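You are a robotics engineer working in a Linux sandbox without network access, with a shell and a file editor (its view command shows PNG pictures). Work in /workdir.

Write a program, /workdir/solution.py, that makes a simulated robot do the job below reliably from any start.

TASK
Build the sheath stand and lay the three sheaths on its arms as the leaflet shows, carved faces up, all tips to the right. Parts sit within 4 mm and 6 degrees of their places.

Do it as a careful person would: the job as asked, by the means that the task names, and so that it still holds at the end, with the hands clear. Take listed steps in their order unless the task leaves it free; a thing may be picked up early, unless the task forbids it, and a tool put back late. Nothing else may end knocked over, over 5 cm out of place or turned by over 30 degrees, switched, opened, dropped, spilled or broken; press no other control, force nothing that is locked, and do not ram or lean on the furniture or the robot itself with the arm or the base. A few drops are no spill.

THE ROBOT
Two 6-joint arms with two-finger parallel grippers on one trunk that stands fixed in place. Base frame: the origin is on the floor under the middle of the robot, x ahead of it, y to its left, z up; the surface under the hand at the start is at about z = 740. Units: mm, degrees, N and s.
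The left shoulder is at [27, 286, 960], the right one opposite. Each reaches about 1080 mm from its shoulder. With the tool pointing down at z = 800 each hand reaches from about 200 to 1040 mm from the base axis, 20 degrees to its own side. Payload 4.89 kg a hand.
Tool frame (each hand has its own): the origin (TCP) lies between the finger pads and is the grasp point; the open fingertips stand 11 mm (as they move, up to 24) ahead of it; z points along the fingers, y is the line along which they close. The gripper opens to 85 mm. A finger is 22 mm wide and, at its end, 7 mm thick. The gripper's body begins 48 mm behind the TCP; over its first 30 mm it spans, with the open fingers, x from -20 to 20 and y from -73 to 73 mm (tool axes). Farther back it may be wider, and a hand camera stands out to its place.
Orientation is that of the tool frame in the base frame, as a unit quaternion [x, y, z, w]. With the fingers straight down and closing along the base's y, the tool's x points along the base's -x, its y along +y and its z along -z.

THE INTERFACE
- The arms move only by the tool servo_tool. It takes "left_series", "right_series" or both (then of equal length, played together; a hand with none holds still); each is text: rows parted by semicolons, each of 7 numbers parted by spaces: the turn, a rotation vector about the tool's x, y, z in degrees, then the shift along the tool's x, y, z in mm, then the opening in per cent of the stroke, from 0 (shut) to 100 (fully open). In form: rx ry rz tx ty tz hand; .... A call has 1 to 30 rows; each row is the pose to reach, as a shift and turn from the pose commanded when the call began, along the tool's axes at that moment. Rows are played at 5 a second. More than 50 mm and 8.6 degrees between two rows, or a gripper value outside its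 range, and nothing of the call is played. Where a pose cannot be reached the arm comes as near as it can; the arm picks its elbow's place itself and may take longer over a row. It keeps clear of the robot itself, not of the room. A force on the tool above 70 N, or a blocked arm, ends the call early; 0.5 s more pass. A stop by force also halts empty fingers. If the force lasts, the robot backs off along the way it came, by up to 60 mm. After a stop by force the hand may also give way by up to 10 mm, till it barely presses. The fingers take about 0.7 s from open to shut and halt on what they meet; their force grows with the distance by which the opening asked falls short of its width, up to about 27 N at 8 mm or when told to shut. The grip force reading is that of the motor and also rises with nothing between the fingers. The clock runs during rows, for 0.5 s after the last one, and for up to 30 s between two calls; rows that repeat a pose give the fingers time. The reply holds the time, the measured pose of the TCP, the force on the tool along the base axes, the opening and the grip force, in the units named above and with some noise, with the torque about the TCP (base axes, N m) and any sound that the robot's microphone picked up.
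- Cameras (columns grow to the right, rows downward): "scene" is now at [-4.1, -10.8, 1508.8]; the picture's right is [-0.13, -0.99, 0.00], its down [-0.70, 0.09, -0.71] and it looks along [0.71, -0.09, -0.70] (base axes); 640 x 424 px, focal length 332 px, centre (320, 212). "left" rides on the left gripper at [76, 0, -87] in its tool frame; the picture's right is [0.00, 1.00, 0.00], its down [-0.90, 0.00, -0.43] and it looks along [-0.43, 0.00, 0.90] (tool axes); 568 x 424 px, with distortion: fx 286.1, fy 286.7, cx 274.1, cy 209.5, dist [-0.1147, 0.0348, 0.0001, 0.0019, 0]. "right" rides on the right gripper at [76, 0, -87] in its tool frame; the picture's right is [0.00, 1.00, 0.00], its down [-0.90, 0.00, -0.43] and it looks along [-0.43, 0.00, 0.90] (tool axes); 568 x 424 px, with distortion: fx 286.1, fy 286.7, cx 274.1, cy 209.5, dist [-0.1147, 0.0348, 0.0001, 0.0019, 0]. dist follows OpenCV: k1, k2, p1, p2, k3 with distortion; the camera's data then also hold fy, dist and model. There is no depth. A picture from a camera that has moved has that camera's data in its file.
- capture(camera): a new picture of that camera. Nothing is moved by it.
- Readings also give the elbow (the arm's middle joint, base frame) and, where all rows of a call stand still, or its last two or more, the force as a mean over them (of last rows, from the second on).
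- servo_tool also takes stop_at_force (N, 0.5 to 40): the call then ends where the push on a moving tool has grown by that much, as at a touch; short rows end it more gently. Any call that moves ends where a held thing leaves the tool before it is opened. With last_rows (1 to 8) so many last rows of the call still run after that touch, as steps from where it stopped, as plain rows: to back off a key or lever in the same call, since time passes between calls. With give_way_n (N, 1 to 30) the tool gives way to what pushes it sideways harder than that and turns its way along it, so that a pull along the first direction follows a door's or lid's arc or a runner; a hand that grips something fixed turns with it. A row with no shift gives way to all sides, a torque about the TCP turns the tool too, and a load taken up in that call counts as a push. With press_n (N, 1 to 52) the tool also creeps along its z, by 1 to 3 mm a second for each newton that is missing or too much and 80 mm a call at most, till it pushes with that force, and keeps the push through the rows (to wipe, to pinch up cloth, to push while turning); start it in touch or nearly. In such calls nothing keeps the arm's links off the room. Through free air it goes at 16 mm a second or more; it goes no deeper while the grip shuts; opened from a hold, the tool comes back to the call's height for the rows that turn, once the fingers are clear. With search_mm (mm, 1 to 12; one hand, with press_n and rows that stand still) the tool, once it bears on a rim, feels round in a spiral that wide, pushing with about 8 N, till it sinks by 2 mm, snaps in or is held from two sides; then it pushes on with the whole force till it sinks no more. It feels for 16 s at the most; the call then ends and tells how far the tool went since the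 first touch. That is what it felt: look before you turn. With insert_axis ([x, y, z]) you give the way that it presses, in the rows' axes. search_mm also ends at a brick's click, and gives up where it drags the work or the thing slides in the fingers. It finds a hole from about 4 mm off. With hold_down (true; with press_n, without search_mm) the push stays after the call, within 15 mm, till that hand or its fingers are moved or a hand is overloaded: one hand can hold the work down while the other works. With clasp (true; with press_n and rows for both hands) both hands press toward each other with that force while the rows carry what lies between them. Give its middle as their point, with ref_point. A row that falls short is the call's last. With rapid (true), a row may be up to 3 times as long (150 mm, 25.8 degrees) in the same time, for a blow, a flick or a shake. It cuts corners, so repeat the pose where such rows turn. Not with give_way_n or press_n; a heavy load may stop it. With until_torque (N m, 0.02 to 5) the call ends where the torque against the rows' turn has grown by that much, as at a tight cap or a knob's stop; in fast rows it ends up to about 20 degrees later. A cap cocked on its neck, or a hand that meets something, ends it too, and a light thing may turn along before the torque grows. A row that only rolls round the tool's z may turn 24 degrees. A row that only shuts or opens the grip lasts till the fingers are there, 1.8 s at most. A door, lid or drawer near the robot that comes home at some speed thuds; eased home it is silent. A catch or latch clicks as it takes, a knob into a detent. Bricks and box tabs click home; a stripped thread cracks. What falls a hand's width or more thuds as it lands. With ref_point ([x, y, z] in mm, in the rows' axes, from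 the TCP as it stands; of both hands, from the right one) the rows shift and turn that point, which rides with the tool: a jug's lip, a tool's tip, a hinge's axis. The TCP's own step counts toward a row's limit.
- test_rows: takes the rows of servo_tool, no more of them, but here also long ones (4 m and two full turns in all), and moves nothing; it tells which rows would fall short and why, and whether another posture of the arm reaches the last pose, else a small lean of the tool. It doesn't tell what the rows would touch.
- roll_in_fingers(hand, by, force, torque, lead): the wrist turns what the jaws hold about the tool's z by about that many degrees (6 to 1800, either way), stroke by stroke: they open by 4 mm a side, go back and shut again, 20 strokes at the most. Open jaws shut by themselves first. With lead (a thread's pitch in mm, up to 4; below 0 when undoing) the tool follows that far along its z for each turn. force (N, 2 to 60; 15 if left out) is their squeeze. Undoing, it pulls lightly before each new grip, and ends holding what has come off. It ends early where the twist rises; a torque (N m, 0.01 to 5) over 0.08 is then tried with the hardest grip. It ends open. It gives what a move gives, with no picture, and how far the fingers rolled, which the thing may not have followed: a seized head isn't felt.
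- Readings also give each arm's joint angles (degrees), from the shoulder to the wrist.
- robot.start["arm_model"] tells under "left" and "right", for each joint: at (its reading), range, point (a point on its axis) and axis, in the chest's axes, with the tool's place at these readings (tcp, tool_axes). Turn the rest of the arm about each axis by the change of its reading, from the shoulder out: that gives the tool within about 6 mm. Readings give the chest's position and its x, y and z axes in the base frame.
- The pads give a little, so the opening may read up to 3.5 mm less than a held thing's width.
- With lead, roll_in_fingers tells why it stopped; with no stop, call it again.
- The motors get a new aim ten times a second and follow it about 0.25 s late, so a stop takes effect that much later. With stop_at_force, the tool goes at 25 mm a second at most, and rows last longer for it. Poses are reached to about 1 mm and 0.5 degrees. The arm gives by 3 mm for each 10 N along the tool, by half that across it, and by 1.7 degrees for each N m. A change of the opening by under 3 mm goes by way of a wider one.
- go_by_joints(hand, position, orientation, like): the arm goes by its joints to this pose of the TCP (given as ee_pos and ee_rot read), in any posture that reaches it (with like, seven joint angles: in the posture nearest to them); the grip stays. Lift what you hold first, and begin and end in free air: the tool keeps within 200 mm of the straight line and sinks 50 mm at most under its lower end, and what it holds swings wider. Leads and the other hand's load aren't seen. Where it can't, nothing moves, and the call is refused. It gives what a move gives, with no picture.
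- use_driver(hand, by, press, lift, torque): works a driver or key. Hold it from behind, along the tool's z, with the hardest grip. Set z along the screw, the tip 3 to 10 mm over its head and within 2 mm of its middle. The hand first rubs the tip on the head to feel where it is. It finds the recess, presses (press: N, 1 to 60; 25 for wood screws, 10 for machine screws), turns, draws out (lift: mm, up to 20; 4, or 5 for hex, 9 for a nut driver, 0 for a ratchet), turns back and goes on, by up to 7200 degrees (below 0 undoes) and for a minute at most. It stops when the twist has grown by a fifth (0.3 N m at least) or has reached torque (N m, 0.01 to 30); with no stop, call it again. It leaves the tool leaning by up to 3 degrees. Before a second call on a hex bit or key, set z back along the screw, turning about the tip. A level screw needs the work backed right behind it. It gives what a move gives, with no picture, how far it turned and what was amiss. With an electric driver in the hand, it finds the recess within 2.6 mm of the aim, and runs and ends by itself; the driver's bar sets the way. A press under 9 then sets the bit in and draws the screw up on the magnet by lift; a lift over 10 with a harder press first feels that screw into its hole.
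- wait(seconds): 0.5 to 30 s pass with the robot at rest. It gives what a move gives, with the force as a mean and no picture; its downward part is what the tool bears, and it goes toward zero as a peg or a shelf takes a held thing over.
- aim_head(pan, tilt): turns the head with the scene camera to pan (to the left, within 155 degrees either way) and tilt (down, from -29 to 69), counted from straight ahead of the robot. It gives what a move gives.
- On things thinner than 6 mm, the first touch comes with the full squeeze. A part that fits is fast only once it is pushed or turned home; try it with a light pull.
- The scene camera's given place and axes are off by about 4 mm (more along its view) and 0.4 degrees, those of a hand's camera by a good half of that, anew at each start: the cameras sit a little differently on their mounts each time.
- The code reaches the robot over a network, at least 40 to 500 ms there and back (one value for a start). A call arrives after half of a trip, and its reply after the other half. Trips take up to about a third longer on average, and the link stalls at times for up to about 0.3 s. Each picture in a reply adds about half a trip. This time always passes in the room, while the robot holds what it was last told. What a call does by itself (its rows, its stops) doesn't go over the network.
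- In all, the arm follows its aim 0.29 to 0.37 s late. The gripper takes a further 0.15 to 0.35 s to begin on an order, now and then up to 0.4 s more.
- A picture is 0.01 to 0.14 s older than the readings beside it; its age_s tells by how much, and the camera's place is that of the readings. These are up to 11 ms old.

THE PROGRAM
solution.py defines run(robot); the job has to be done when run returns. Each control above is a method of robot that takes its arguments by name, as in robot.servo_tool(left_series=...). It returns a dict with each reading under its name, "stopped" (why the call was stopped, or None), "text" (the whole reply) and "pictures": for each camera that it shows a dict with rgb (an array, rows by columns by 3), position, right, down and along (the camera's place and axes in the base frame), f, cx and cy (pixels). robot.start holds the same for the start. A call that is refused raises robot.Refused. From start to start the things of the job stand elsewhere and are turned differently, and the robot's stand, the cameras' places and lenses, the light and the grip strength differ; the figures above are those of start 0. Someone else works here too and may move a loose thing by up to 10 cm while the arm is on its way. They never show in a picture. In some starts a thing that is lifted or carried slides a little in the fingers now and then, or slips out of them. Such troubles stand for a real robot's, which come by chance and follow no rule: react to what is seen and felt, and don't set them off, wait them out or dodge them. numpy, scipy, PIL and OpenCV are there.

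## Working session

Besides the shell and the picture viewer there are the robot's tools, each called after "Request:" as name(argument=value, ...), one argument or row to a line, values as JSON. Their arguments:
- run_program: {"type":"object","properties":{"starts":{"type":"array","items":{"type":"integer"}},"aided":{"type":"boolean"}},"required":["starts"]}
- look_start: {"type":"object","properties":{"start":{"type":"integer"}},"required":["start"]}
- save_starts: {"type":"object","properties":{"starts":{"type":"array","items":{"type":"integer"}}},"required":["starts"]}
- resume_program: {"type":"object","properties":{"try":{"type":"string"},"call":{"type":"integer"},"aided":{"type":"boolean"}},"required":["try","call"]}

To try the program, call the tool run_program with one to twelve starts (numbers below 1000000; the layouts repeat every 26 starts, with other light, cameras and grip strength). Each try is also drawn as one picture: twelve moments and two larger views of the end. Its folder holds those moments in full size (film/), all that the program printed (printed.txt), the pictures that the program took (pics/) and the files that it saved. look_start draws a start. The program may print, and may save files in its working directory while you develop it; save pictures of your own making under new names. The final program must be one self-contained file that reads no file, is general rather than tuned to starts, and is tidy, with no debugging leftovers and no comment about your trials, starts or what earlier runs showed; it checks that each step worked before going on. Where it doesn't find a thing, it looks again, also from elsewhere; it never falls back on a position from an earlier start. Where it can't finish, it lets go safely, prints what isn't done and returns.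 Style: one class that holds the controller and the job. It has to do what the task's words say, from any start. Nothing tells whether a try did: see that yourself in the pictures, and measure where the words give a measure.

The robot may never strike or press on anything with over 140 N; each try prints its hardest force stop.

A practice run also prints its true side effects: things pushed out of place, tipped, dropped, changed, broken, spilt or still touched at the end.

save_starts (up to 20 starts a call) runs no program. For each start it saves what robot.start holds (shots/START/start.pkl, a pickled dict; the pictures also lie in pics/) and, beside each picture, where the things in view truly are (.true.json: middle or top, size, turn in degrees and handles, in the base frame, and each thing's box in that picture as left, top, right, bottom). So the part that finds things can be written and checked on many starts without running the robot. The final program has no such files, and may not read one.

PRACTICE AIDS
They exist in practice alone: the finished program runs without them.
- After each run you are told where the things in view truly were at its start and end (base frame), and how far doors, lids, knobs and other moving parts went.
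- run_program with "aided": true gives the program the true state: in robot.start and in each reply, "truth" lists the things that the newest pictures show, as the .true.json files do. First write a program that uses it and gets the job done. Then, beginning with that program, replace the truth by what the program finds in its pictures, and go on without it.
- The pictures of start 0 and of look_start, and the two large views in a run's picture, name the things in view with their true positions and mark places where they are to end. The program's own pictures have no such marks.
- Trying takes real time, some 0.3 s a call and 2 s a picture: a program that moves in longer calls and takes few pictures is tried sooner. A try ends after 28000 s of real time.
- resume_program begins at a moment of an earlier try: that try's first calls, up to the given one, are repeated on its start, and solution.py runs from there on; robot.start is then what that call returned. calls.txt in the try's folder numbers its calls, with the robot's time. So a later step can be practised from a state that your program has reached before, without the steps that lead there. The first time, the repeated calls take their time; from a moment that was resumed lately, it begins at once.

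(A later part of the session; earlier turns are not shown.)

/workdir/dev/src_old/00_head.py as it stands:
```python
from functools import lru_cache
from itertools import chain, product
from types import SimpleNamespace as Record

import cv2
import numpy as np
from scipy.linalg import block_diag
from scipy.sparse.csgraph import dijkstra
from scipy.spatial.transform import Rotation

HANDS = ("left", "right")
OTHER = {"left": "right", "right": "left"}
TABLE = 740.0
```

```bash
cd /workdir && ls -la . src dev && wc -l src/* && cat src/00_head.py src/10_geom.py src/20_shapes.py
```

```text
.:
total 116
drwxr-xr-x  9 agent agent  4096 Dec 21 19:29 .
drwxr-xr-x 22 root  root   4096 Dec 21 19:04 ..
drwxr-xr-x  3 agent agent  4096 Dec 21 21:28 dev
drwxr-xr-x  2 agent agent  4096 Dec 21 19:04 pics
drwxr-xr-x 19 agent agent  4096 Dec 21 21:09 runs
drwxr-xr-x 28 agent agent  4096 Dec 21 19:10 shots
-rw-r--r--  1 agent agent 72645 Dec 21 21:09 solution.py
drwxr-xr-x  2 agent agent  4096 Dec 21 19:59 src
drwxr-xr-x  3 agent agent  4096 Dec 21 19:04 start0
-rw-r--r--  1 agent agent   802 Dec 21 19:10 tab.py
drwxr-xr-x  2 agent agent  4096 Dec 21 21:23 v

dev:
total 108
drwxr-xr-x 3 agent agent 4096 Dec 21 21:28 .
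drwxr-xr-x 9 agent agent 4096 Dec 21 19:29 ..
-rw-r--r-- 1 agent agent 2415 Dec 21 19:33 col.py
-rw-r--r-- 1 agent agent 2542 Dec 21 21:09 dbg.py
-rw-r--r-- 1 agent agent 1976 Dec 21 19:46 det.py
-rw-r--r-- 1 agent agent 5188 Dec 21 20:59 dims.py
-rw-r--r-- 1 agent agent 1561 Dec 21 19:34 e1.py
-rw-r--r-- 1 agent agent 3724 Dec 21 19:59 e2.py
-rw-r--r-- 1 agent agent 1067 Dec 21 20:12 e3.py
-rw-r--r-- 1 agent agent 3277 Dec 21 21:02 e4.py
-rw-r--r-- 1 agent agent  172 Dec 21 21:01 ed.py
-rw-r--r-- 1 agent agent 4585 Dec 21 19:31 fitdims.py
-rw-r--r-- 1 agent agent  982 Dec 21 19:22 kin.py
-rw-r--r-- 1 agent agent 2708 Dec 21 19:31 kit0.py
-rw-r--r-- 1 agent agent 3039 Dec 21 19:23 lib0.py
-rw-r--r-- 1 agent agent  231 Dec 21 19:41 load.py
-rw-r--r-- 1 agent agent 2496 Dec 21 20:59 logs.py
-rw-r--r-- 1 agent agent  922 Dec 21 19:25 m1.py
-rw-r--r-- 1 agent agent 1519 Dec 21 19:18 meas.py
-rw-r--r-- 1 agent agent 4091 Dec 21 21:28 mock.py
-rw-r--r-- 1 agent agent  319 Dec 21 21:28 runmock.py
-rw-r--r-- 1 agent agent  423 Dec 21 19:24 sheet.py
drwxr-xr-x 2 agent agent 4096 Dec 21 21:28 src_old
-rw-r--r-- 1 agent agent  936 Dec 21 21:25 t.py

src:
total 104
drwxr-xr-x 2 agent agent  4096 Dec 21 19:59 .
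drwxr-xr-x 9 agent agent  4096 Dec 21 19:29 ..
-rw-r--r-- 1 agent agent   391 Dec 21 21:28 00_head.py
-rw-r--r-- 1 agent agent  4850 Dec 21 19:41 10_geom.py
-rw-r--r-- 1 agent agent  7759 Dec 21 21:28 20_shapes.py
-rw-r--r-- 1 agent agent  4780 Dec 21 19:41 25_robot.py
-rw-r--r-- 1 agent agent 16718 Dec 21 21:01 30_vision.py
-rw-r--r-- 1 agent agent  7725 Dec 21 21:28 35_grips.py
-rw-r--r-- 1 agent agent 38801 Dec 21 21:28 40_class.py
   14 src/00_head.py
  135 src/10_geom.py
  147 src/20_shapes.py
   88 src/25_robot.py
  314 src/30_vision.py
  157 src/35_grips.py
  733 src/40_class.py
 1588 total
from contextlib import suppress
from functools import lru_cache
from itertools import chain, islice, product
from types import SimpleNamespace as Record

import cv2
import numpy as np
from scipy.linalg import block_diag
from scipy.sparse.csgraph import dijkstra
from scipy.spatial.transform import Rotation

HANDS = ("left", "right")
OTHER = {"left": "right", "right": "left"}
TABLE = 740.0


# ---------------------------------------------------------------- poses and boxes

EX, EY, EZ = np.eye(3)


def unit(v):
    v = np.asarray(v, float)
    return v / np.maximum(np.linalg.norm(v, axis=-1, keepdims=True), 1e-9)


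def pose(shift=(0, 0, 0), turn=(0, 0, 0)):
    """4x4 pose from a shift and a rotation vector in degrees (or a 3x3 matrix)."""
    T = np.eye(4)
    turn = np.asarray(turn, float)
    T[:3, :3] = turn if turn.ndim == 2 else cv2.Rodrigues(np.radians(turn))[0]
    T[:3, 3] = shift
    return T


def inverse(T):
    return np.linalg.inv(T)


def turn_of(T):
    """Rotation vector of a pose, in degrees."""
    return Rotation.from_matrix(T[..., :3, :3]).as_rotvec(degrees=True)


def apart(A, B):
    """Distance and angle between two poses."""
    D = inverse(A) @ B
    return np.linalg.norm(D[..., :3, 3], axis=-1), np.linalg.norm(turn_of(D), axis=-1)


def shifted(T, shift):
    """The pose moved along the base axes."""
    T = T.copy()
    T[..., :3, 3] += shift
    return T


def between(A, B, share):
    """The pose that lies the given share of the way from A to B."""
    R = A[:3, :3] @ pose(turn=turn_of(inverse(A) @ B) * share)[:3, :3]
    return pose(A[:3, 3] + (B[:3, 3] - A[:3, 3]) * share, R)


def facing(z, y, at=(0, 0, 0)):
    """Pose with the given z axis and a y axis as near as can be to the given one."""
    z = unit(z)
    y = unit(y - z * np.dot(y, z))
    return pose(at, np.column_stack([np.cross(y, z), y, z]))


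def heading(degrees):
    return np.array([np.cos(np.radians(degrees)), np.sin(np.radians(degrees)), 0.0])


def carry(T, points):
    return points @ T[:3, :3].T + T[:3, 3]


def box(x, y, z, T=np.eye(4)):
    """A box from its ranges, as a 3x5 array: axes, middle, half sizes."""
    span = np.array([x, y, z], float)
    return np.column_stack([T[:3, :3], carry(T, span.mean(1)), np.abs(span[:, 1] - span[:, 0]) / 2])


def bar(a, b, half_x, half_thick):
    """A box from a to b, which lie in a plane of constant x."""
    a, b = np.asarray(a, float), np.asarray(b, float)
    T = facing(b - a, np.cross(b - a, EX), a)
    return box((-half_x, half_x), (-half_thick, half_thick), (0, np.linalg.norm(b - a)), T)


def drum(radius, z, T=np.eye(4)):
    """Three boxes that together are close to a cylinder about z."""
    return [box((-radius, radius), (-.55 * radius, .55 * radius), z, T @ pose(turn=EZ * a))
            for a in (0, 60, 120)]


def placed(T, boxes):
    """Boxes (k, 3, 5) carried by one pose, or by each of several: (..., k, 3, 5)."""
    out = T[..., None, :3, :3] @ boxes
    out[..., 3] += T[..., None, :3, 3]
    out[..., 4] = boxes[..., 4]
    return out


def corners_of(boxes):
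    signs = np.array(list(product((-1, 1), repeat=3)))
    return boxes[:, None, :, 3] + (signs * boxes[:, None, :, 4]) @ boxes[:, :, :3].transpose(0, 2, 1)


def separation(a, b):
    """Gap between the boxes of each pair along their best separating axis; below 0 if they overlap."""
    ax, bx = a[:, :, :3].transpose(0, 2, 1), b[:, :, :3].transpose(0, 2, 1)
    crossed = np.cross(ax[:, :, None], bx[:, None]).reshape(-1, 9, 3)
    length = np.linalg.norm(crossed, axis=2, keepdims=True)
    axes = np.concatenate([ax, bx, np.where(length > 1e-3, crossed / (length + 1e-12), ax[:, :1])], 1)
    extent = np.abs(axes @ a[:, :, :3]) @ a[:, :, 4:] + np.abs(axes @ b[:, :, :3]) @ b[:, :, 4:]
    return (np.abs(axes @ (a[:, :, 3:4] - b[:, :, 3:4])) - extent)[..., 0].max(1)


def gaps(movers, fixed, limit=30.0):
    """Least gap, up to the limit, between each set of boxes (n, k, 3, 5) and the fixed boxes."""
    result = np.full(len(movers), float(limit))
    if not len(fixed) or not len(movers):
        return result
    flat = movers.reshape(-1, 3, 5)
    extents = [(np.abs(b[:, :, :3]) @ b[:, :, 4:])[..., 0] for b in (flat, fixed)]
    near = np.ones((len(flat), len(fixed)), bool)
    for k in range(3):
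        near &= (np.abs(flat[:, k, 3, None] - fixed[:, k, 3])
                 < extents[0][:, k, None] + extents[1][:, k] + limit)
    i, j = np.nonzero(near)
    for s in range(0, len(i), 20000):
        ii, jj = i[s:s + 20000], j[s:s + 20000]
        np.minimum.at(result, ii // movers.shape[1], separation(flat[ii], fixed[jj]))
    return result


def hidden(points, eye, boxes, grow=0.0):
    """Which points have a box between themselves and the eye."""
    if not len(boxes) or not len(points):
        return np.zeros(len(points), bool)
    axes, half = boxes[:, :, :3], np.maximum(boxes[:, None, :, 4] + grow, 0.1)
    start = (eye - boxes[:, None, :, 3]) @ axes
    ray = (points - eye) @ axes
    ray = np.where(np.abs(ray) < 1e-9, 1e-9, ray)
    one, two = (-half - start) / ray, (half - start) / ray
    enter, leave = np.minimum(one, two).max(2), np.maximum(one, two).min(2)
    return ((enter < leave) & (enter < 1) & (enter > 0)).any(0)


# ---------------------------------------------------------------- the kit

SMOOTH, RIDGE, GROOVE = 0, 1, 2
POST_X, POST_Y = 75.0, 28.0         # the mortises on the base: x to the right, y to the back
DOWEL_Y = -12.0                     # on an upright, from its middle
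HOLES_Z = (-47.0, 8.0, 63.0)
ROUNDING = .28                      # how far a square edge is eased off on each face


def loft(rings, crease=50.0):
    """Edges of a solid made of polygons stacked along their normal: (from, to, normal, normal, kind)."""
    rings = np.asarray(rings, float)
    axis = unit(rings[-1].mean(0) - rings[0].mean(0))
    if np.cross(rings[0], np.roll(rings[0], -1, 0)).sum(0) @ axis < 0:
        rings = rings[:, ::-1]
    ahead = np.roll(rings, -1, 1)
    sides = unit(np.cross(ahead[1:] - rings[:-1], rings[1:] - ahead[:-1]))
    cap = np.broadcast_to(axis, sides[:1].shape)
    faces = np.concatenate([-cap, sides, cap])
    found = []
    for a, b, n, m in chain(
            zip(*(v.reshape(-1, 3) for v in (rings, ahead, faces[:-1], faces[1:]))),
            zip(*(v.reshape(-1, 3) for v in (rings[:-1], rings[1:], sides, np.roll(sides, 1, 1))))):
        sharp = n @ m < np.cos(np.radians(crease))
        found.append((a, b, n, m, SMOOTH if not sharp else RIDGE if np.cross(n, m) @ (b - a) < 0 else GROOVE))
    return found


def prism(outline, axis, half):
    """Edges of a polygon, given in the other two axes, drawn out along an axis."""
    return loft([np.insert(np.array(outline, float), axis, side, axis=1) for side in (-half, half)], 25)


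def lathe(profile, at=(0, 0, 0), sides=16):
    """Edges of a round solid about z, from (radius, z) pairs."""
    return loft([[heading(360 * k / sides) * r + EZ * z + at for k in range(sides)] for r, z in profile], 70)


def rim(middle, u, v):
    """Edges round a rectangular hole with half sides u and v, in a face that looks along u x v."""
    middle, u, v = (np.asarray(w, float) for w in (middle, u, v))
    corners = [middle + u + v, middle - u + v, middle - u - v, middle + u - v]
    normal = unit(np.cross(u, v))
    return [(corners[k - 1], corners[k], normal, normal, RIDGE) for k in range(4)]


def shape(stuff, edges, boxes, step, rests, pinches, core=None, balance=(0, 0, 0), folds=1):
    """A part's model.

    rests: the part's axes that can point up when it lies on the table.
    pinches: (closing axis, width, points between the fingers).
    core: boxes inside the part, where its boxes stand out beyond its edges.
    folds: in how many ways it can be turned about its z and stay the same.
    """
    rows = []
    for a, b, n, m, sharpness in edges:
        length = np.linalg.norm(b - a)
        count = max(1, int(round(length / step)))
        start = a - (n + m) * ROUNDING * (sharpness == RIDGE and abs(n @ m) < .5)
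        rows += [[*(start + (b - a) * (k + .5) / count), *unit(b - a), *n, *m, sharpness, length / count / step]
                 for k in range(count)]
    rows, boxes = np.array(rows), np.array(boxes)
    corners = corners_of(boxes).reshape(-1, 3)
    return Record(stuff=stuff, points=rows[:, :3], along=rows[:, 3:6], normals=(rows[:, 6:9], rows[:, 9:12]),
                  sharpness=rows[:, 12], share=np.minimum(rows[:, 13], 1), boxes=boxes, corners=corners,
                  core=boxes if core is None else np.array(core), half=np.abs(corners).max(0),
                  rests=rests, pinches=pinches, balance=np.array(balance, float),
                  twins=np.array([pose(turn=EZ * 360 * k / folds) for k in range(folds)]))


def base_shape():
    edges = prism([(-125, -70), (125, -70), (125, 70), (-125, 70)], 2, 14)
    for x in (-POST_X, POST_X):
        edges += rim((x, POST_Y, 14), EX * 10.4, EY * 20.4)
    boxes = [box((-125, 125), (-70, 7.6), (-14, 14)), box((-125, 125), (48.4, 70), (-14, 14)),
             box((-125, 125), (7.6, 48.4), (-14, -6))]
    boxes += [box(x, (7.6, 48.4), (-6, 14)) for x in ((-125, -85.4), (-64.6, 64.6), (85.4, 125))]
    return shape("oak", edges, boxes, 5, [EZ], [(EX, 39.6, [(x, POST_Y, 10) for x in (-105.2, 105.2)])],
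                 core=[box((-125, 125), (-70, 70), (-14, 14))])


def upright_shape():
    edges = prism([(-20, -112), (20, -112), (20, -93), (27, -93), (27, 101.6), (20.4, 101.6), (20.4, 88.6),
                   (7.8, 88.6), (7.8, 101.6), (-27, 101.6), (-27, -93), (-20, -93)], 0, 10)
    edges += lathe([(4, 101.6), (4, 111), (2.5, 113)], EY * DOWEL_Y, 12)
    for z in HOLES_Z:
        edges += rim((0, -27, z), EX * 5.3, EZ * 6.5)
    boxes = [box((-10, 10), (-20, 20), (-113, -93)), box((-10, 10), (-27, 27), (-93, 88.6)),
             box((-10, 10), (-27, 7.6), (88.6, 101.6)), box((-10, 10), (20.4, 27), (88.6, 101.6)),
             box((-3, 3), (DOWEL_Y - 3, DOWEL_Y + 3), (101.6, 113))]
    points = [(0, 0, z) for z in range(-60, 61, 15)]
    return shape("oak", edges, boxes, 3, [EX, -EX, EY, -EY], [(EY, 54, points), (EX, 20, points)])


def rail_shape():
    side = [(110, 13), (110, -13), (85.7, -13), (85.7, 0), (64.3, 0), (64.3, -13)]
    edges = prism(side + [(-x, z) for x, z in side[::-1]], 1, 6)
    boxes = [box((-110, 110), (-6, 6), (0, 13))]
    boxes += [box(x, (-6, 6), (-13, 0)) for x in ((-110, -85.7), (-64.3, 64.3), (85.7, 110))]
    points = [(x, 0, 0) for x in range(-45, 46, 15)]
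    return shape("oak", edges, boxes, 3, [EZ, -EZ, EY], [(EY, 12, points), (EZ, 26, points)], folds=2)


def arm_shape():
    edges = prism([(42.7, -11.5), (42.7, .3), (-32.3, .3), (-37.2, 11.2), (-42.7, 11.2), (-42.7, -5),
                   (-36.3, -11.5)], 0, 5)
    boxes = [box((-5, 5), (-36.3, 42.7), (-11.5, .3)), box((-5, 5), (-42.7, -36.3), (-5, 11.2))]
    points = [(0, y, -5.6) for y in (-20, -10, 0, 15, 30)]
    return shape("rosewood", edges, boxes, 2, [EZ, EX, -EX], [(EX, 10, points), (EZ, 12, points)],
                 balance=(0, -3, -5))


def finial_shape():
    edges = lathe([(11, -14.5), (10.9, -6.6), (8.5, -1.5), (10.8, 3.6), (10.7, 7.4), (7.4, 12), (1, 14.5)],
                  sides=24)
    return shape("brass", edges, drum(11, (-14.5, 14)), 2, [EZ, EX], [(EY, 22, [(0, 0, 0)])],
                 core=[box((-5, 5), (-5, 5), (-14, 12))], folds=12)


def sheath_shape(stuff, half):
    """A sheath with its tip toward +x and its carved face toward +z."""
    sections = np.array([(-half, 21.7, 9.7), (half - 34.5, 14.5, 9.3), (half - 17, 10.8, 9), (half, 3.4, 4.7)])

    def breadth(x):
        return np.interp(x, sections[:, 0], sections[:, 1])

    rings = [[(x, sy * (w - c * (1 - np.cos(a))), sz * (t - c * (1 - np.sin(a))))
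              for sy, sz in ((1, 1), (-1, 1), (-1, -1), (1, -1)) for a in np.radians([0, 45, 90][::sy * sz])]
             for x, w, t in sections for c in [min(3.5, w / 4)]]
    edges = loft(rings, 60)
    for share, side, up in product((.069, .33, .582, .881), (-5, 5), (1, -1)):
        x = half * (2 * share - 1) + side
        ends = [np.array([x, s * (breadth(x) - 4), 9.8 * up]) for s in (-1, 1)]
        edges.append((*ends, EZ * up, EZ * up, RIDGE))
    cuts = np.r_[np.linspace(-half, half - 34.5, 6), half - 17, half]
    boxes = [box(x, (-breadth(np.mean(x)), breadth(np.mean(x))), (-10, 10)) for x in zip(cuts, cuts[1:])]
    pinches = [(EY, 2 * breadth(x - 8), [(x, 0, 0)]) for x in range(-42, 19, 10)]
    pinches += [(EZ, 19, [(x, 0, 0) for x in range(-50, 51, 10)])]
    return shape(stuff, edges, boxes, 4, [EZ, -EZ], pinches, core=[box((-half, half - 30), (-12, 12), (-7, 7))],
                 balance=(-12, 0, 0))


KIT = {"base": base_shape(), "upright": upright_shape(), "rail": rail_shape(), "arm": arm_shape(),
       "finial": finial_shape(), "dark sheath": sheath_shape("rosewood", 145),
       "red sheath": sheath_shape("red", 132.5), "pale sheath": sheath_shape("pale", 120)}
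```

```bash
cd /workdir && cat src/25_robot.py src/35_grips.py
```

```text
# ---------------------------------------------------------------- the robot's body

SHOULDER = np.array([60.0, 420.0, 960.0])       # of the left arm; the right one is its mirror image
UPPER_ARM, FOREARM, WRIST_SIDE, WRIST, TOOL = 425.0, 392.0, 134.0, 100.0, 242.0
JOINT_LOW = np.array([-80, -40, 17, 5, 14, -171])
JOINT_HIGH = np.array([80, 105, 150, 265, 145, 171])
MIRROR = {"left": np.eye(4), "right": np.diag([1.0, -1, 1, 1])}
STROKE = 85.0
CAMERA = facing((-.431, 0, .9024), np.array([-.9024, 0, -.431]), (76, 0, -87))


def fingertip(width):
    """How far the fingertips stand ahead of the TCP at this opening."""
    return np.sqrt(57.15 ** 2 - (width / 2 - 4.9) ** 2) - 32.6


@lru_cache(maxsize=None)
def gripper(width):
    """Boxes round a hand, in the tool's frame, at an opening in whole mm; the four of the fingers come first."""
    half, tip = width / 2, fingertip(width)
    fingers, links = [], []
    for s in (1, -1):
        knee = (0, s * (57 + half * .2), -58 - half * .45)
        fingers += [box((-11, 11), (s * half, s * (half + 7)), (tip - 38, tip)),
                    box((-9, 9), (s * half, s * (half + 12)), (tip - 38, tip - 4))]
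        links += [box((-14, 14), (s * (half + 1), s * (half + 28)), (tip - 51, tip - 38)),
                  bar((0, s * (half + 8), tip - 40), (0, s * 12.7, -77), 20, 7),
                  bar((0, s * (half + 24), tip - 43), knee, 14, 8), bar(knee, (0, s * 30, -82), 14, 8)]
    body = [box((-20, 20), (-24, 24), (-80, -47)), box((-20, 20), (-43, 43), (-95, -66)),
            box((-61, -30), (-19, 19), (-113, -76)), box((-22, 22), (-14, 14), (-24, 3), CAMERA),
            box((30, 70), (-12, 12), (-122, -98))]
    return np.array(fingers + links + body + drum(39, (-190, -84)) + drum(43, (-298, -190)))


def hand_boxes(width):
    return gripper(int(round(min(max(width, 0), STROKE))))


def joints(hand, T):
    """Joint angles (..., 6) for tool poses, with the elbow up; the elbow's is 0 where a pose is too far."""
    T = MIRROR[hand] @ T @ MIRROR[hand]
    z = T[..., :3, 2]
    wrist = T[..., :3, 3] - TOOL * z - SHOULDER
    away = np.maximum(np.hypot(wrist[..., 0], wrist[..., 1]), WRIST_SIDE)
    pan = np.arctan2(wrist[..., 1], wrist[..., 0]) + np.arcsin(WRIST_SIDE / away)
    c, s = np.cos(pan), np.sin(pan)
    swing = np.arccos(np.clip(z[..., 0] * s - z[..., 1] * c, -1, 1))
    pitch = np.arctan2(-z[..., 0] * c - z[..., 1] * s, -z[..., 2])
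    out = wrist[..., 0] * c + wrist[..., 1] * s - WRIST * np.cos(pitch)
    up = wrist[..., 2] + WRIST * np.sin(pitch)
    elbow = np.arccos(np.clip((out ** 2 + up ** 2 - UPPER_ARM ** 2 - FOREARM ** 2) / (2 * UPPER_ARM * FOREARM), -1, 1))
    lift = np.arctan2(out, up) - np.arctan2(FOREARM * np.sin(elbow), UPPER_ARM + FOREARM * np.cos(elbow))
    axis = np.stack([c * np.cos(pitch), s * np.cos(pitch), -np.sin(pitch)], -1)
    roll = np.arctan2((axis * T[..., :3, 1]).sum(-1), -(axis * T[..., :3, 0]).sum(-1))
    return np.degrees(np.stack([-pan, lift, elbow, lift + elbow - pitch, swing, -roll], -1))


def leeway(q):
    """Degrees that the tightest joint has left; below 0 where the pose is out of reach."""
    return np.minimum(q - JOINT_LOW, JOINT_HIGH - q).min(-1)


def posture(hand, q):
    """Tool poses (n, 4, 4) and boxes round the arm's links (n, 5, 3, 5) for joint angles (n, 6)."""
    pan, lift, elbow, bend, swing, roll = np.radians(q).T[:, :, None]
    out, side = np.cos(pan) * EX - np.sin(pan) * EY, np.sin(pan) * EX + np.cos(pan) * EY
    upper, lower, axis = (np.sin(a) * out + np.cos(a) * EZ
                          for a in (lift, lift + elbow, lift + elbow - bend + np.pi / 2))
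    at_elbow = SHOULDER + UPPER_ARM * upper
    at_wrist = at_elbow + FOREARM * lower
    z = np.sin(swing) * np.cross(side, axis) - np.cos(swing) * side
    x = -np.cos(roll) * axis + np.sin(roll) * np.cross(z, axis)
    T = np.tile(np.eye(4), (len(q), 1, 1))
    T[:, :3] = np.stack([x, np.cross(z, x), z, at_wrist - WRIST_SIDE * side + WRIST * axis + TOOL * z], -1)
    links = [(upper, SHOULDER + UPPER_ARM / 2 * upper - 138 * side, (55, 55, UPPER_ARM / 2)),
             (lower, at_elbow - 72 * side, (58, 130, 58)),
             (lower, at_elbow + FOREARM / 2 * lower - 7 * side, (42, 42, FOREARM / 2)),
             (axis, at_wrist - 20 * side, (41, 75, 41)), (axis, at_wrist - WRIST_SIDE * side, (41, 41, 60))]
    boxes = np.stack([np.stack([np.cross(side, along), side, along, middle, np.broadcast_to(half, middle.shape)], -1)
                      for along, middle, half in links], 1)
    return MIRROR[hand] @ T @ MIRROR[hand], placed(MIRROR[hand], boxes)


def limb(hand, T, width):
    """Boxes round one arm and its hand."""
    return np.concatenate([placed(T, hand_boxes(width)), posture(hand, joints(hand, T[None]))[1][0]])


# ---------------------------------------------------------------- grips and paths

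DEPTH = 12.0                        # how far the fingertips reach past the point that they pinch
PLAY = 12.0                         # how much wider than a part the fingers open
STANDOFF = 60.0                     # how far behind its grip a hand stops to look


def backed(tools, distance):
    """Tool poses moved back along their own z."""
    return shifted(tools, -tools[..., :3, 2] * np.asarray(distance)[..., None])


def hands_at(tools, widths):
    """Boxes (n, k, 3, 5) round a hand at each of the poses and openings."""
    return placed(tools, np.array([hand_boxes(width) for width in widths]))


def lowest(boxes):
    return (boxes[..., 2, 3] - (np.abs(boxes[..., 2, :3]) * boxes[..., 4]).sum(-1)).min(-1)


def subset(grips, index):
    return Record(tools=grips.tools[index], widths=grips.widths[index], costs=grips.costs[index])


@lru_cache(maxsize=None)
def grips_of(name):
    """Every way to pinch a part: the tool's poses in its frame, the widths, and how poor each grip is."""
    model, found = KIT[name], []
    for axis, width, points in model.pinches:
        for point, side, turn in product(points, (1, -1), range(0, 360, 10)):
            z = pose(turn=axis * turn)[:3, :3] @ np.roll(axis, 1)
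            found.append((facing(z, axis * side, point + z * (DEPTH - fingertip(width))), width,
                          (np.linalg.norm(point - model.balance) / 40) ** 2))
    grips = Record(**{key: np.array(column) for key, column in zip(("tools", "widths", "costs"), zip(*found))})
    opened, shut = hands_at(grips.tools, grips.widths + PLAY), hands_at(grips.tools, grips.widths)
    grips = subset(grips, (gaps(opened, model.boxes, 3) > 2) & (gaps(shut[:, 4:], model.boxes, 3) > 0))
    count = len(model.twins) if len(model.twins) > 2 else 1
    return Record(tools=(model.twins[:count, None] @ grips.tools).reshape(-1, 4, 4),
                  widths=np.tile(grips.widths, count), costs=np.tile(grips.costs, count))


def grips_from_above(name, T):
    """The grips on a part at T that come from above, each drawn back till its fingertips clear the table."""
    grips = grips_of(name)
    grips = subset(grips, (T @ grips.tools)[:, 2, 2] < -.6)
    tools = T @ grips.tools
    back = np.maximum(TABLE + 1.5 - lowest(hands_at(tools, grips.widths)[:, :4]), 0) / -tools[:, 2, 2]
    grips.tools, grips.costs = backed(grips.tools, back), grips.costs * 4 + (back / 9) ** 2
    return subset(grips, back < DEPTH + 2)


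def room_at(hand, tools, widths, fixed, limit=20.0):
    """Gap between an arm and the fixed boxes or the table at each tool pose, less a margin for its bulky parts."""
    q = joints(hand, tools)
    hands, links = hands_at(tools, widths), posture(hand, q)[1]
    return np.min([gaps(hands[:, :4], fixed, limit), gaps(hands[:, 4:], fixed, limit + 2) - 2,
                   gaps(links, fixed, limit + 8) - 8, lowest(np.hstack([hands[:, 4:], links])) - TABLE - 5,
                   np.where((leeway(q) > 0) & (lowest(hands[:, :4]) > TABLE), limit, -99)], axis=0)


def strain(hand, tools, widths, way, fixed, costs, enough=40):
    """The costs plus a charge for each tight place; infinite where there is no room.

    At each pose the hand has to come or go along its fingers while they are open, and along the
    shifts of the way while they are shut. Only the most promising poses are examined.
    """
    ends = [tools, backed(tools, STANDOFF), shifted(tools, way[-1])]
    slack = np.min([leeway(joints(hand, end)) for end in ends], axis=0)
    costs = np.where(slack > 2, costs + 8 / np.maximum(slack, 1), np.inf)
    order = np.argsort(costs)[:np.isfinite(costs).sum()]
    result = np.full(len(costs), np.inf)
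    for start in range(0, min(len(order), 6000), 150):
        index, gap = order[start:start + 150], 20.0
        for shift, back, extra in ([(0, b, PLAY) for b in (0, 20, 40, STANDOFF)] + [(s, 0, 0) for s in (0, *way)]):
            if len(index):
                poses = backed(shifted(tools[index], shift), back)
                gap = np.minimum(gap, room_at(hand, poses, widths[index] + extra, fixed))
                index, gap = index[gap > 1], gap[gap > 1]
        result[index] = costs[index] + 10 / (gap + 1)
        if np.isfinite(result).sum() >= enough:
            break
    return result


def effort(a, b):
    """Rough seconds that an arm needs between two sets of joint angles."""
    return np.linalg.norm((a - b) * (1.6, 1.6, 1.2, 1, 1, .8), axis=-1) / 40


def sweep(hand, a, b, mm, degrees):
    """Tool poses from one set of joint angles to another, in steps no longer than those given."""
    probe = posture(hand, np.linspace(a, b, 13))[0]
    far, turn = apart(probe[:-1], probe[1:])
    count = max(int(np.ceil(12 * max(far.max() / mm, turn.max() / degrees))), 1)
    return posture(hand, np.linspace(a, b, count + 1))[0]


def straight(A, B, mm=40.0, degrees=7.5):
    """Tool poses along the straight line from A to B, without A."""
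    far, turn = apart(A, B)
    count = max(int(np.ceil(max(far / mm, turn / degrees))), 1)
    return [between(A, B, (k + 1) / count) for k in range(count)]


def route(hand, start, goal, width, load, fixed):
    """Tool poses of a free way from start to goal for a hand with a load (boxes in its frame), or None."""
    def room(tools):
        gap = room_at(hand, tools, np.full(len(tools), width), fixed)
        if len(load):
            loads = placed(tools, load)
            gap = np.min([gap, gaps(loads, fixed, 20), lowest(loads) - TABLE], axis=0)
        return np.minimum(gap, np.maximum(lowest(placed(tools, hand_boxes(width)[:4])) - TABLE - 15, 1))

    def free(a, b):
        tools = sweep(hand, a, b, 12, 4)
        ways = [np.add(*apart(end, tools)) for end in (start, goal)]
        needed = np.minimum(15, np.min([gap - 1 + way / 8 for gap, way in zip(end_gaps, ways)], axis=0))
        return (room(tools) >= needed).all()

    end_gaps = np.minimum(room(np.array([start, goal])), 10)
    side = MIRROR[hand][1, 1]
    stops = [start, goal]
    stops += [shifted(backed(end, back), shift) for end in (start, goal) for back in (0, 70)
              for shift in ((0, 0, 0), (0, 0, 50), (0, 0, 130), (0, 0, 240), (-70, 0, 40), (-30, 120 * side, 90))]
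    stops += [shifted(between(start, goal, .5), (x, 0, z)) for x in (0, -90) for z in (80, 200)]
    stops += [pose((620, y * side, 1080), end[:3, :3]) for y in (150, 400) for end in (start, goal, PARKED[hand])]
    q = joints(hand, np.array(stops))
    q = q[(leeway(q) > 1) & (room(np.array(stops)) > 5) | (np.arange(len(q)) < 2)]
    lengths, known = effort(q[:, None], q) + .3, set()
    for _ in range(80):
        before = dijkstra(lengths, indices=1, return_predecessors=True)[1]
        if before[0] < 0:
            return None
        path = [0]
        while path[-1] != 1:
            path.append(before[path[-1]])
        for i, j in zip(path, path[1:]):
            if (i, j) not in known and not free(q[i], q[j]):
                lengths[i, j] = lengths[j, i] = np.inf
                break
            known.add((i, j))
        else:
            return [T for i, j in zip(path, path[1:]) for T in sweep(hand, q[i], q[j], 42, 7.6)[1:]]
    return None


def camera_at(place, turn=0.0, pitch=0.0):
    """Tool pose that has its camera at the place, turned about the vertical and pitched forward from straight down."""
    T = pose(turn=EZ * turn) @ pose(turn=-EY * pitch) @ facing(-EZ, EY)
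    return shifted(T, place - carry(T, CAMERA[:3, 3]))


TURNS = np.array([pose(turn=R) for R in Rotation.random(500, 0).as_matrix()])
PARKED = {hand: MIRROR[hand] @ camera_at((480, 380, 1160), 0, 5) @ MIRROR[hand] for hand in HANDS}
```

```bash
cd /workdir && cat src/30_vision.py
```

```text
# ---------------------------------------------------------------- pictures

# Hues as (log red/green, log green/blue), counted from the table's own: the two ends of each one's range.
HUES = {"table": ((0, 0), (.01, .01)), "oak": ((.13, .13), (.22, .27)), "rosewood": ((.12, -.055), (.21, -.03)),
        "red": ((.38, .02), (.65, .08)), "pale": ((.02, .115), (.05, .17)), "brass": ((-.02, .3), (.25, 1.2)),
        "grey": ((-.13, -.11), (-.3, -.35))}
FAR = 560.0                         # what is farther from a camera is too small to judge
SEEK = (9, 7, 5, 4, 3, 2)           # how far, in pixels, each round of a fit looks for an edge
COLOUR_AXES = np.array([[.5, .6, .4], [1.8, -1.8, 0], [.5, .9, -1.4]], np.float32)


def hues_of(rgb):
    """For each pixel: log red/green, log green/blue and log brightness."""
    r, g, b = cv2.split(np.log(cv2.GaussianBlur(rgb.astype(np.float32), (0, 0), .7) + 4))
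    return np.dstack([r - g, g - b, g])


def commonest(hues, start, radii):
    """The densest hue near a first guess, with its brightness."""
    for radius in radii:
        near = np.linalg.norm(hues[:, :2] - start[:2], axis=1) < radius
        if near.sum() > 300:
            start = np.median(hues[near], axis=0)
    return start


def materials(hues, table):
    """For each material, a picture of how likely each pixel is to show it."""
    light = hues[..., 2] - table[2]
    u, v = hues[..., 0] - table[0] + .06 * light, hues[..., 1] - table[1] + .04 * light
    spread = .028 + .9 * np.exp(-hues[..., 2])
    odds = {}
    for name, (a, b) in HUES.items():
        du, dv = b[0] - a[0], b[1] - a[1]
        share = np.clip(((u - a[0]) * du + (v - a[1]) * dv) / (du * du + dv * dv), 0, 1)
        miss = np.hypot(u - a[0] - share * du, v - a[1] - share * dv) / spread
        odds[name] = (1 + miss * miss / 6) ** -4 * (.3 if name == "brass" else 1)
    odds["pale"] = odds["pale"] / (1 + np.exp(-(light + .25) * 8))
    total = sum(odds.values()) + 1e-3
    shares = {name: (p / total).astype(np.float32) for name, p in odds.items()}
    shares["paper"] = (shares["grey"] * (light > .1)).astype(np.float32)
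    return shares


def project(view, local):
    """Pixel places of points given in the camera's frame."""
    depth = np.maximum(local[..., 2], 1.0)
    x, y = local[..., 0] / depth, local[..., 1] / depth
    k1, k2, p1, p2, k3 = view.dist
    r = np.minimum(x * x + y * y, 3.0)
    gain = 1 + r * (k1 + r * (k2 + r * k3))
    return np.stack([(x * gain + 2 * p1 * x * y + p2 * (r + 2 * x * x)) * view.fx + view.cx,
                     (y * gain + 2 * p2 * x * y + p1 * (r + 2 * y * y)) * view.fy + view.cy], -1)


def within(view, pixels, margin=3):
    rows, columns = view.rgb.shape[:2]
    return ((pixels > margin) & (pixels < np.array([columns, rows]) - 1 - margin)).all(-1)


def sample(image, pixels):
    """The image's values at an (n, m) array of pixel places."""
    pixels = pixels.astype(np.float32)
    return cv2.remap(image, pixels[..., 0], pixels[..., 1], cv2.INTER_LINEAR, borderMode=cv2.BORDER_REPLICATE)


def edges_seen(model, T, eye, screens):
    """Indices of the edge points that show from the eye when the part stands at T, and how much would unscreened."""
    local = carry(inverse(T), eye)
    sight = unit(local - model.points)
    one, two = ((n * sight).sum(1) for n in model.normals)
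    most, least = np.maximum(one, two), np.minimum(one, two)
    outline = (most > 0) & (least <= 0)
    shown = np.select([model.sharpness == SMOOTH, model.sharpness == RIDGE],
                      [outline, outline & (most > .1) | (least > .15)], least > .15)
    index = np.nonzero(shown & (np.abs((model.along * sight).sum(1)) < .95))[0]
    index = index[~hidden(model.points[index], local, model.core, -0.4)]
    return index[~hidden(carry(T, model.points[index]), eye, screens, 0.5)], model.share[index].sum()


def edge_lines(view, model, T, index):
    """For edge points of a part at T in the camera's frame: where they show, how far each can be trusted,
    and how it moves across its edge with the part's and the camera's pose."""
    local = carry(T, model.points[index])
    pixels = project(view, local)
    along = unit(project(view, local + model.along[index] @ T[:3, :3].T) - pixels)
    normals = np.stack([-along[:, 1], along[:, 0]], 1)
    pull = ((project(view, local + np.eye(3)[:, None] * .1) - pixels) * normals).sum(2).T * 10
    own = pull @ T[:3, :3]
    inside = within(view, pixels) & (local[:, 2] > 30) & (local[:, 2] < FAR)
    return Record(pixels=pixels, normals=normals, share=model.share[index] * inside,
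                  blur=np.hypot(1, .5 * view.fx / np.maximum(local[:, 2], 30)),
                  by_part=np.hstack([own, np.radians(np.cross(model.points[index], own))]),
                  by_camera=-np.hstack([pull, np.radians(np.cross(local, pull))]))


def nearest_edges(view, pixels, normals, reach):
    """Offset along each normal to the likeliest edge in the picture, and how clear that edge is."""
    steps = np.arange(-reach - 1.5, reach + 1.75, 0.5)
    line = pixels[:, None] + normals[:, None] * steps[:, None]
    side = np.stack([normals[:, 1], -normals[:, 0]], 1)[:, None]
    profile = sum(sample(view.soft, line + side * k) for k in (-1, 0, 1)) / 3
    slope = np.linalg.norm(profile[:, 4:] - profile[:, :-4], axis=2)
    level = profile[..., :1].mean(1) + 30
    steps, before, here, after = steps[3:-3], slope[:, :-2], slope[:, 1:-1], slope[:, 2:]
    clear = np.where((here >= before) & (here > after), 1 - np.exp(-(here / level / 0.09) ** 2), 0)
    best = (clear * (here / level) ** .3 * np.exp(-(steps / reach) ** 2)).argmax(1)
    pick = np.arange(len(best)), best
    bend = np.minimum(before[pick] - 2 * here[pick] + after[pick], -1e-6)
    return steps[best] + np.clip((before[pick] - after[pick]) / bend / 4, -.3, .3), clear[pick]


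def outline_mask(view, boxes):
    """Picture mask of what the boxes cover."""
    mask = np.zeros(view.rgb.shape[:2], np.uint8)
    if len(boxes):
        for local in carry(inverse(view.T), corners_of(boxes)):
            if local[:, 2].min() > 8:
                hull = cv2.convexHull(np.round(project(view, local) * 4).astype(np.int32))
                cv2.fillConvexPoly(mask, hull, 1, shift=2)
    return mask


def plan_view(views, stuff, grid, screens):
    """How surely each point of a level grid shows the material (-1 to 1; 0 where no picture sees it)."""
    total, weights = np.zeros(grid.shape[:2]), np.zeros(grid.shape[:2])
    for view in views:
        blind = cv2.dilate(outline_mask(view, np.concatenate([screens, view.body])), np.ones((3, 3), np.uint8))
        local = carry(inverse(view.T), grid)
        pixels = project(view, local)
        seen = within(view, pixels) & (local[..., 2] > 30) & (sample(blind, pixels) == 0)
        weight = seen * ((view.T[2, 3] - grid[0, 0, 2]) / np.linalg.norm(local, axis=-1)) ** 4
        total += weight * (2 * sample(view.stuff[stuff], pixels) - 1)
        weights += weight
    return (total / (weights + .01)).astype(np.float32)


def matches(evidence, cell, half, count):
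    """The best places for a rectangle on a plan view: (score, row, column, heading)."""
    reach = int(np.hypot(*half) / cell) + 7
    i, j = np.mgrid[-reach:reach + 1, -reach:reach + 1] * cell
    best, turns = np.full(evidence.shape, -9.0), np.zeros(evidence.shape)
    for turn in np.arange(0, 180, 5) if half[0] > 1.5 * half[1] else [0]:
        c, s, _ = heading(turn)
        beyond = np.maximum(np.abs(i * c + j * s) - half[0], np.abs(j * c - i * s) - half[1])
        inner, outer = beyond < 0, (beyond > 4) & (beyond < 11)
        kernel = (inner / inner.sum() - .5 * outer / outer.sum()).astype(np.float32)
        score = cv2.filter2D(evidence, -1, kernel, borderType=cv2.BORDER_CONSTANT) / 1.5
        turns[score > best] = turn
        best = np.maximum(best, score)
    found = []
    for _ in range(count):
        row, column = np.unravel_index(best.argmax(), best.shape)
        found.append((best[row, column], row, column, turns[row, column]))
        across, along = np.mgrid[:best.shape[0], :best.shape[1]]
        c, s, _ = heading(turns[row, column])
        i, j = (across - row) * cell, (along - column) * cell
        best[(np.abs(i * c + j * s) < half[0]) & (np.abs(j * c - i * s) < half[1] + 8)] = -9
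    return found


def lying(model, up, at, turn, level=TABLE):
    """Pose of a part that rests with one of its axes up and its longest level axis at a heading."""
    long = np.eye(3)[np.argmax(model.half * (np.abs(up) < .5))]
    T = facing(EZ, heading(turn)) @ inverse(facing(up, long))
    T[:3, 3] = at[0], at[1], level - (model.corners @ up).min()
    return T


def firmness(shifts, turns):
    """Weights for a fit, from how far each shift (mm) and turn (degrees) may well be off."""
    return np.diag(1 / np.concatenate([np.broadcast_to(shifts, 3), np.broadcast_to(turns, 3)]) ** 2.0)


def firmness_about(axis, along, across, about, tilt):
    """The same, for a thing that can go wrong in one way along an axis and in another across it."""
    one = np.outer(axis, axis)
    weights = np.zeros((6, 6))
    weights[:3, :3] = one / along ** 2 + (np.eye(3) - one) / across ** 2
    weights[3:, 3:] = one / about ** 2 + (np.eye(3) - one) / tilt ** 2
    return weights


def resting(T):
    """Fit weights for a part that lies on the table."""
    return firmness_about(T[2, :3], .03, 30, 20, .03)


def fit(guesses, views, reaches, mount_weights=np.eye(12) * 1e7):
    """Moves each guess (model, T, firm, screens, hand) till its edges lie on those in the pictures.

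    A guess with a hand has its T in that tool's frame. Each guess gets a score from 0 to 1, and the
    share of it that the best view shows. The mounts of the hand cameras are fitted too, as far as
    their weights allow; their corrections and new weights are returned.
    """
    mounts = {hand: np.eye(4) for hand in HANDS}
    firsts = np.array([*mounts.values()] + [guess.T for guess in guesses])
    for round_, reach in enumerate((*reaches, reaches[-1])):
        backs = inverse(np.array([*mounts.values()] + [guess.T for guess in guesses])) @ firsts
        normal = block_diag(mount_weights, *(guess.firm for guess in guesses))
        pull = normal @ np.hstack([backs[:, :3, 3], turn_of(backs)]).ravel()
        for k, guess in enumerate(guesses):
            agreeing, seen, guess.sight = 0.0, 3.0, 0.0
            if round_ % 3 == 0:
                guess.shown = {}
            for n, view in enumerate(views):
                eye = view.T @ mounts[view.hand]
                T = view.tools[guess.hand] @ guess.T if guess.hand else guess.T
                if n not in guess.shown:
                    guess.shown[n] = edges_seen(guess.model, T, eye[:3, 3], np.concatenate([guess.screens, view.body]))
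                index, whole = guess.shown[n]
                if len(index) < 4:
                    continue
                rows = edge_lines(view, guess.model, inverse(eye) @ T, index)
                offset, clear = nearest_edges(view, rows.pixels, rows.normals, reach)
                weight = clear * rows.share / rows.blur ** 2 / (1 + (offset * 3.5 / reach) ** 2) ** 2
                change = np.hstack([rows.by_camera, rows.by_part])
                slots = np.r_[np.arange(6) + 6 * HANDS.index(view.hand), np.arange(6) + 12 + 6 * k]
                normal[np.ix_(slots, slots)] += change.T @ (change * weight[:, None])
                pull[slots] += change.T @ (weight * offset)
                beside = rows.pixels[:, None] + rows.normals[:, None] * [[-1.5], [1.5]]
                own_stuff = sample(view.stuff[guess.model.stuff], beside).max(1)
                agreeing += rows.share @ (clear * np.exp(-(offset / rows.blur / 1.1) ** 2) * (.5 + .5 * own_stuff))
                seen += rows.share.sum()
                guess.sight = max(guess.sight, rows.share.sum() / whole)
            guess.score = agreeing / seen
        if round_ < len(reaches):
            steps = [pose(step[:3], step[3:]) for step in np.linalg.solve(normal, pull).reshape(-1, 6)]
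            mounts = {hand: mounts[hand] @ step for hand, step in zip(HANDS, steps)}
            for guess, step in zip(guesses, steps[2:]):
                guess.T = guess.T @ step
    return mounts, inverse(inverse(normal)[:12, :12])


def weights_from(view, eye, model, T, screens):
    """The fit weights that a picture from the eye's pose would give for a part at T."""
    rows = edge_lines(view, model, inverse(eye) @ T, edges_seen(model, T, eye[:3, 3], screens)[0])
    return rows.by_part.T @ (rows.by_part * (rows.share / rows.blur ** 2 / 2)[:, None])


def doubt(weights, point):
    """How far a point of a part may well be off, in mm, under these fit weights."""
    change = np.hstack([np.eye(3), np.radians(np.cross(np.eye(3), point)).T])
    return np.sqrt(np.trace(change @ inverse(weights) @ change.T))


def make_view(picture, hand, mount, table, tools, body):
    """A picture made ready for fitting; its table hue is found anew, starting from the given one."""
    axes = Rotation.from_matrix(np.column_stack([picture[k] for k in ("right", "down", "along")])).as_matrix()
    view = Record(hand=hand, rgb=picture["rgb"], T=pose(picture["position"], axes) @ mount, tools=tools, body=body,
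                  fx=picture["f"], fy=picture.get("fy", picture["f"]), cx=picture["cx"], cy=picture["cy"],
                  dist=picture.get("dist", np.zeros(5)))
    view.soft = cv2.GaussianBlur(view.rgb.astype(np.float32), (0, 0), .6) @ COLOUR_AXES.T
    hues = hues_of(view.rgb)
    local = carry(inverse(view.T), level_grid((680, 1060), (-540, 540), 5.0))
    pixels = project(view, local)
    on_table = sample(hues, pixels)[within(view, pixels) & (local[..., 2] > 30)]
    view.table = (commonest(on_table, np.median(on_table, axis=0), (.1, .06, .04, .03)) if table is None
                  else commonest(on_table, table, (.04, .03)))
    view.stuff = materials(hues, view.table)
    return view


def level_grid(x, y, cell, level=TABLE):
    return np.stack(np.meshgrid(np.arange(*x, cell), np.arange(*y, cell), [level], indexing="ij"), -1)[:, :, 0]


def find_leaflet(views):
    """Pose of the middle of the leaflet's lower edge, with x leading away behind it, or None."""
    grid = level_grid((850, 1300), (-600, 600), 3.0)
    paper = cv2.blur(plan_view(views, "paper", grid, np.zeros((0, 3, 5))), (5, 3)) > 0
    rows = paper.argmax(0)
    edge = grid[rows, np.arange(len(rows))][paper.any(0)]
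    best, found = 40, None
    for turn in np.arange(-30, 31, .5):
        away = edge @ heading(turn)
        on_line = np.abs(away - away[:, None]) < 3
        if len(edge) and on_line.sum(1).max() > best:
            points = edge[on_line[on_line.sum(1).argmax()]]
            best, found = len(points), pose(np.percentile(points, (2, 98), axis=0).mean(0), EZ * turn)
    return found


def find_lying(model, views, screens, wanted, rests, region):
    """Guesses for parts of one kind that lie on the table, the best first; screens hide what is known."""
    guesses, cell = [], 2.0 if model.half.max() < 50 else 3.0
    for axis in dict.fromkeys(np.abs(up).argmax() for up in rests):
        grid = level_grid(*region, cell, TABLE + 1.2 * model.half[axis])
        half = np.sort(np.delete(model.half, axis))[::-1]
        for score, row, column, turn in matches(plan_view(views, model.stuff, grid, screens), cell, half, wanted + 2):
            if score < .2:
                break
            at = grid[row, column]
            turns = turn + np.arange(0, 360, 180 if half[0] > 1.5 * half[1] or axis == 2 else 30)
            ways = [lying(model, up, at + heading(way) * slide, way) for up in rests if up[axis] for way in turns
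                    for slide in ((0,) if half[0] < 115 else (-9, 0, 9))]
            ways = [Record(model=model, T=T, firm=resting(T), screens=screens, hand=None) for T in ways]
            fit(ways, sorted(views, key=lambda view: -sight_of(view, at))[:3], SEEK)
            guesses += ways
    chosen = []
    for guess in sorted(guesses, key=lambda guess: -guess.score):
        taken = [placed(other.T, model.boxes) for other in chosen] + [screens]
        if guess.sight > .3 and gaps(placed(guess.T, model.boxes)[None], np.concatenate(taken))[0] > -3:
            chosen.append(guess)
    return chosen[:wanted]


def sight_of(view, point):
    """How well a view shows a point: 0 if not at all, more from nearer and nearer the picture's middle."""
    local = carry(inverse(view.T), point)
    shown = within(view, project(view, local), 15) and not hidden(point[None], view.T[:3, 3], view.body)[0]
    return shown * max(local[2], 0) ** 2 / np.linalg.norm(local) ** 3
```

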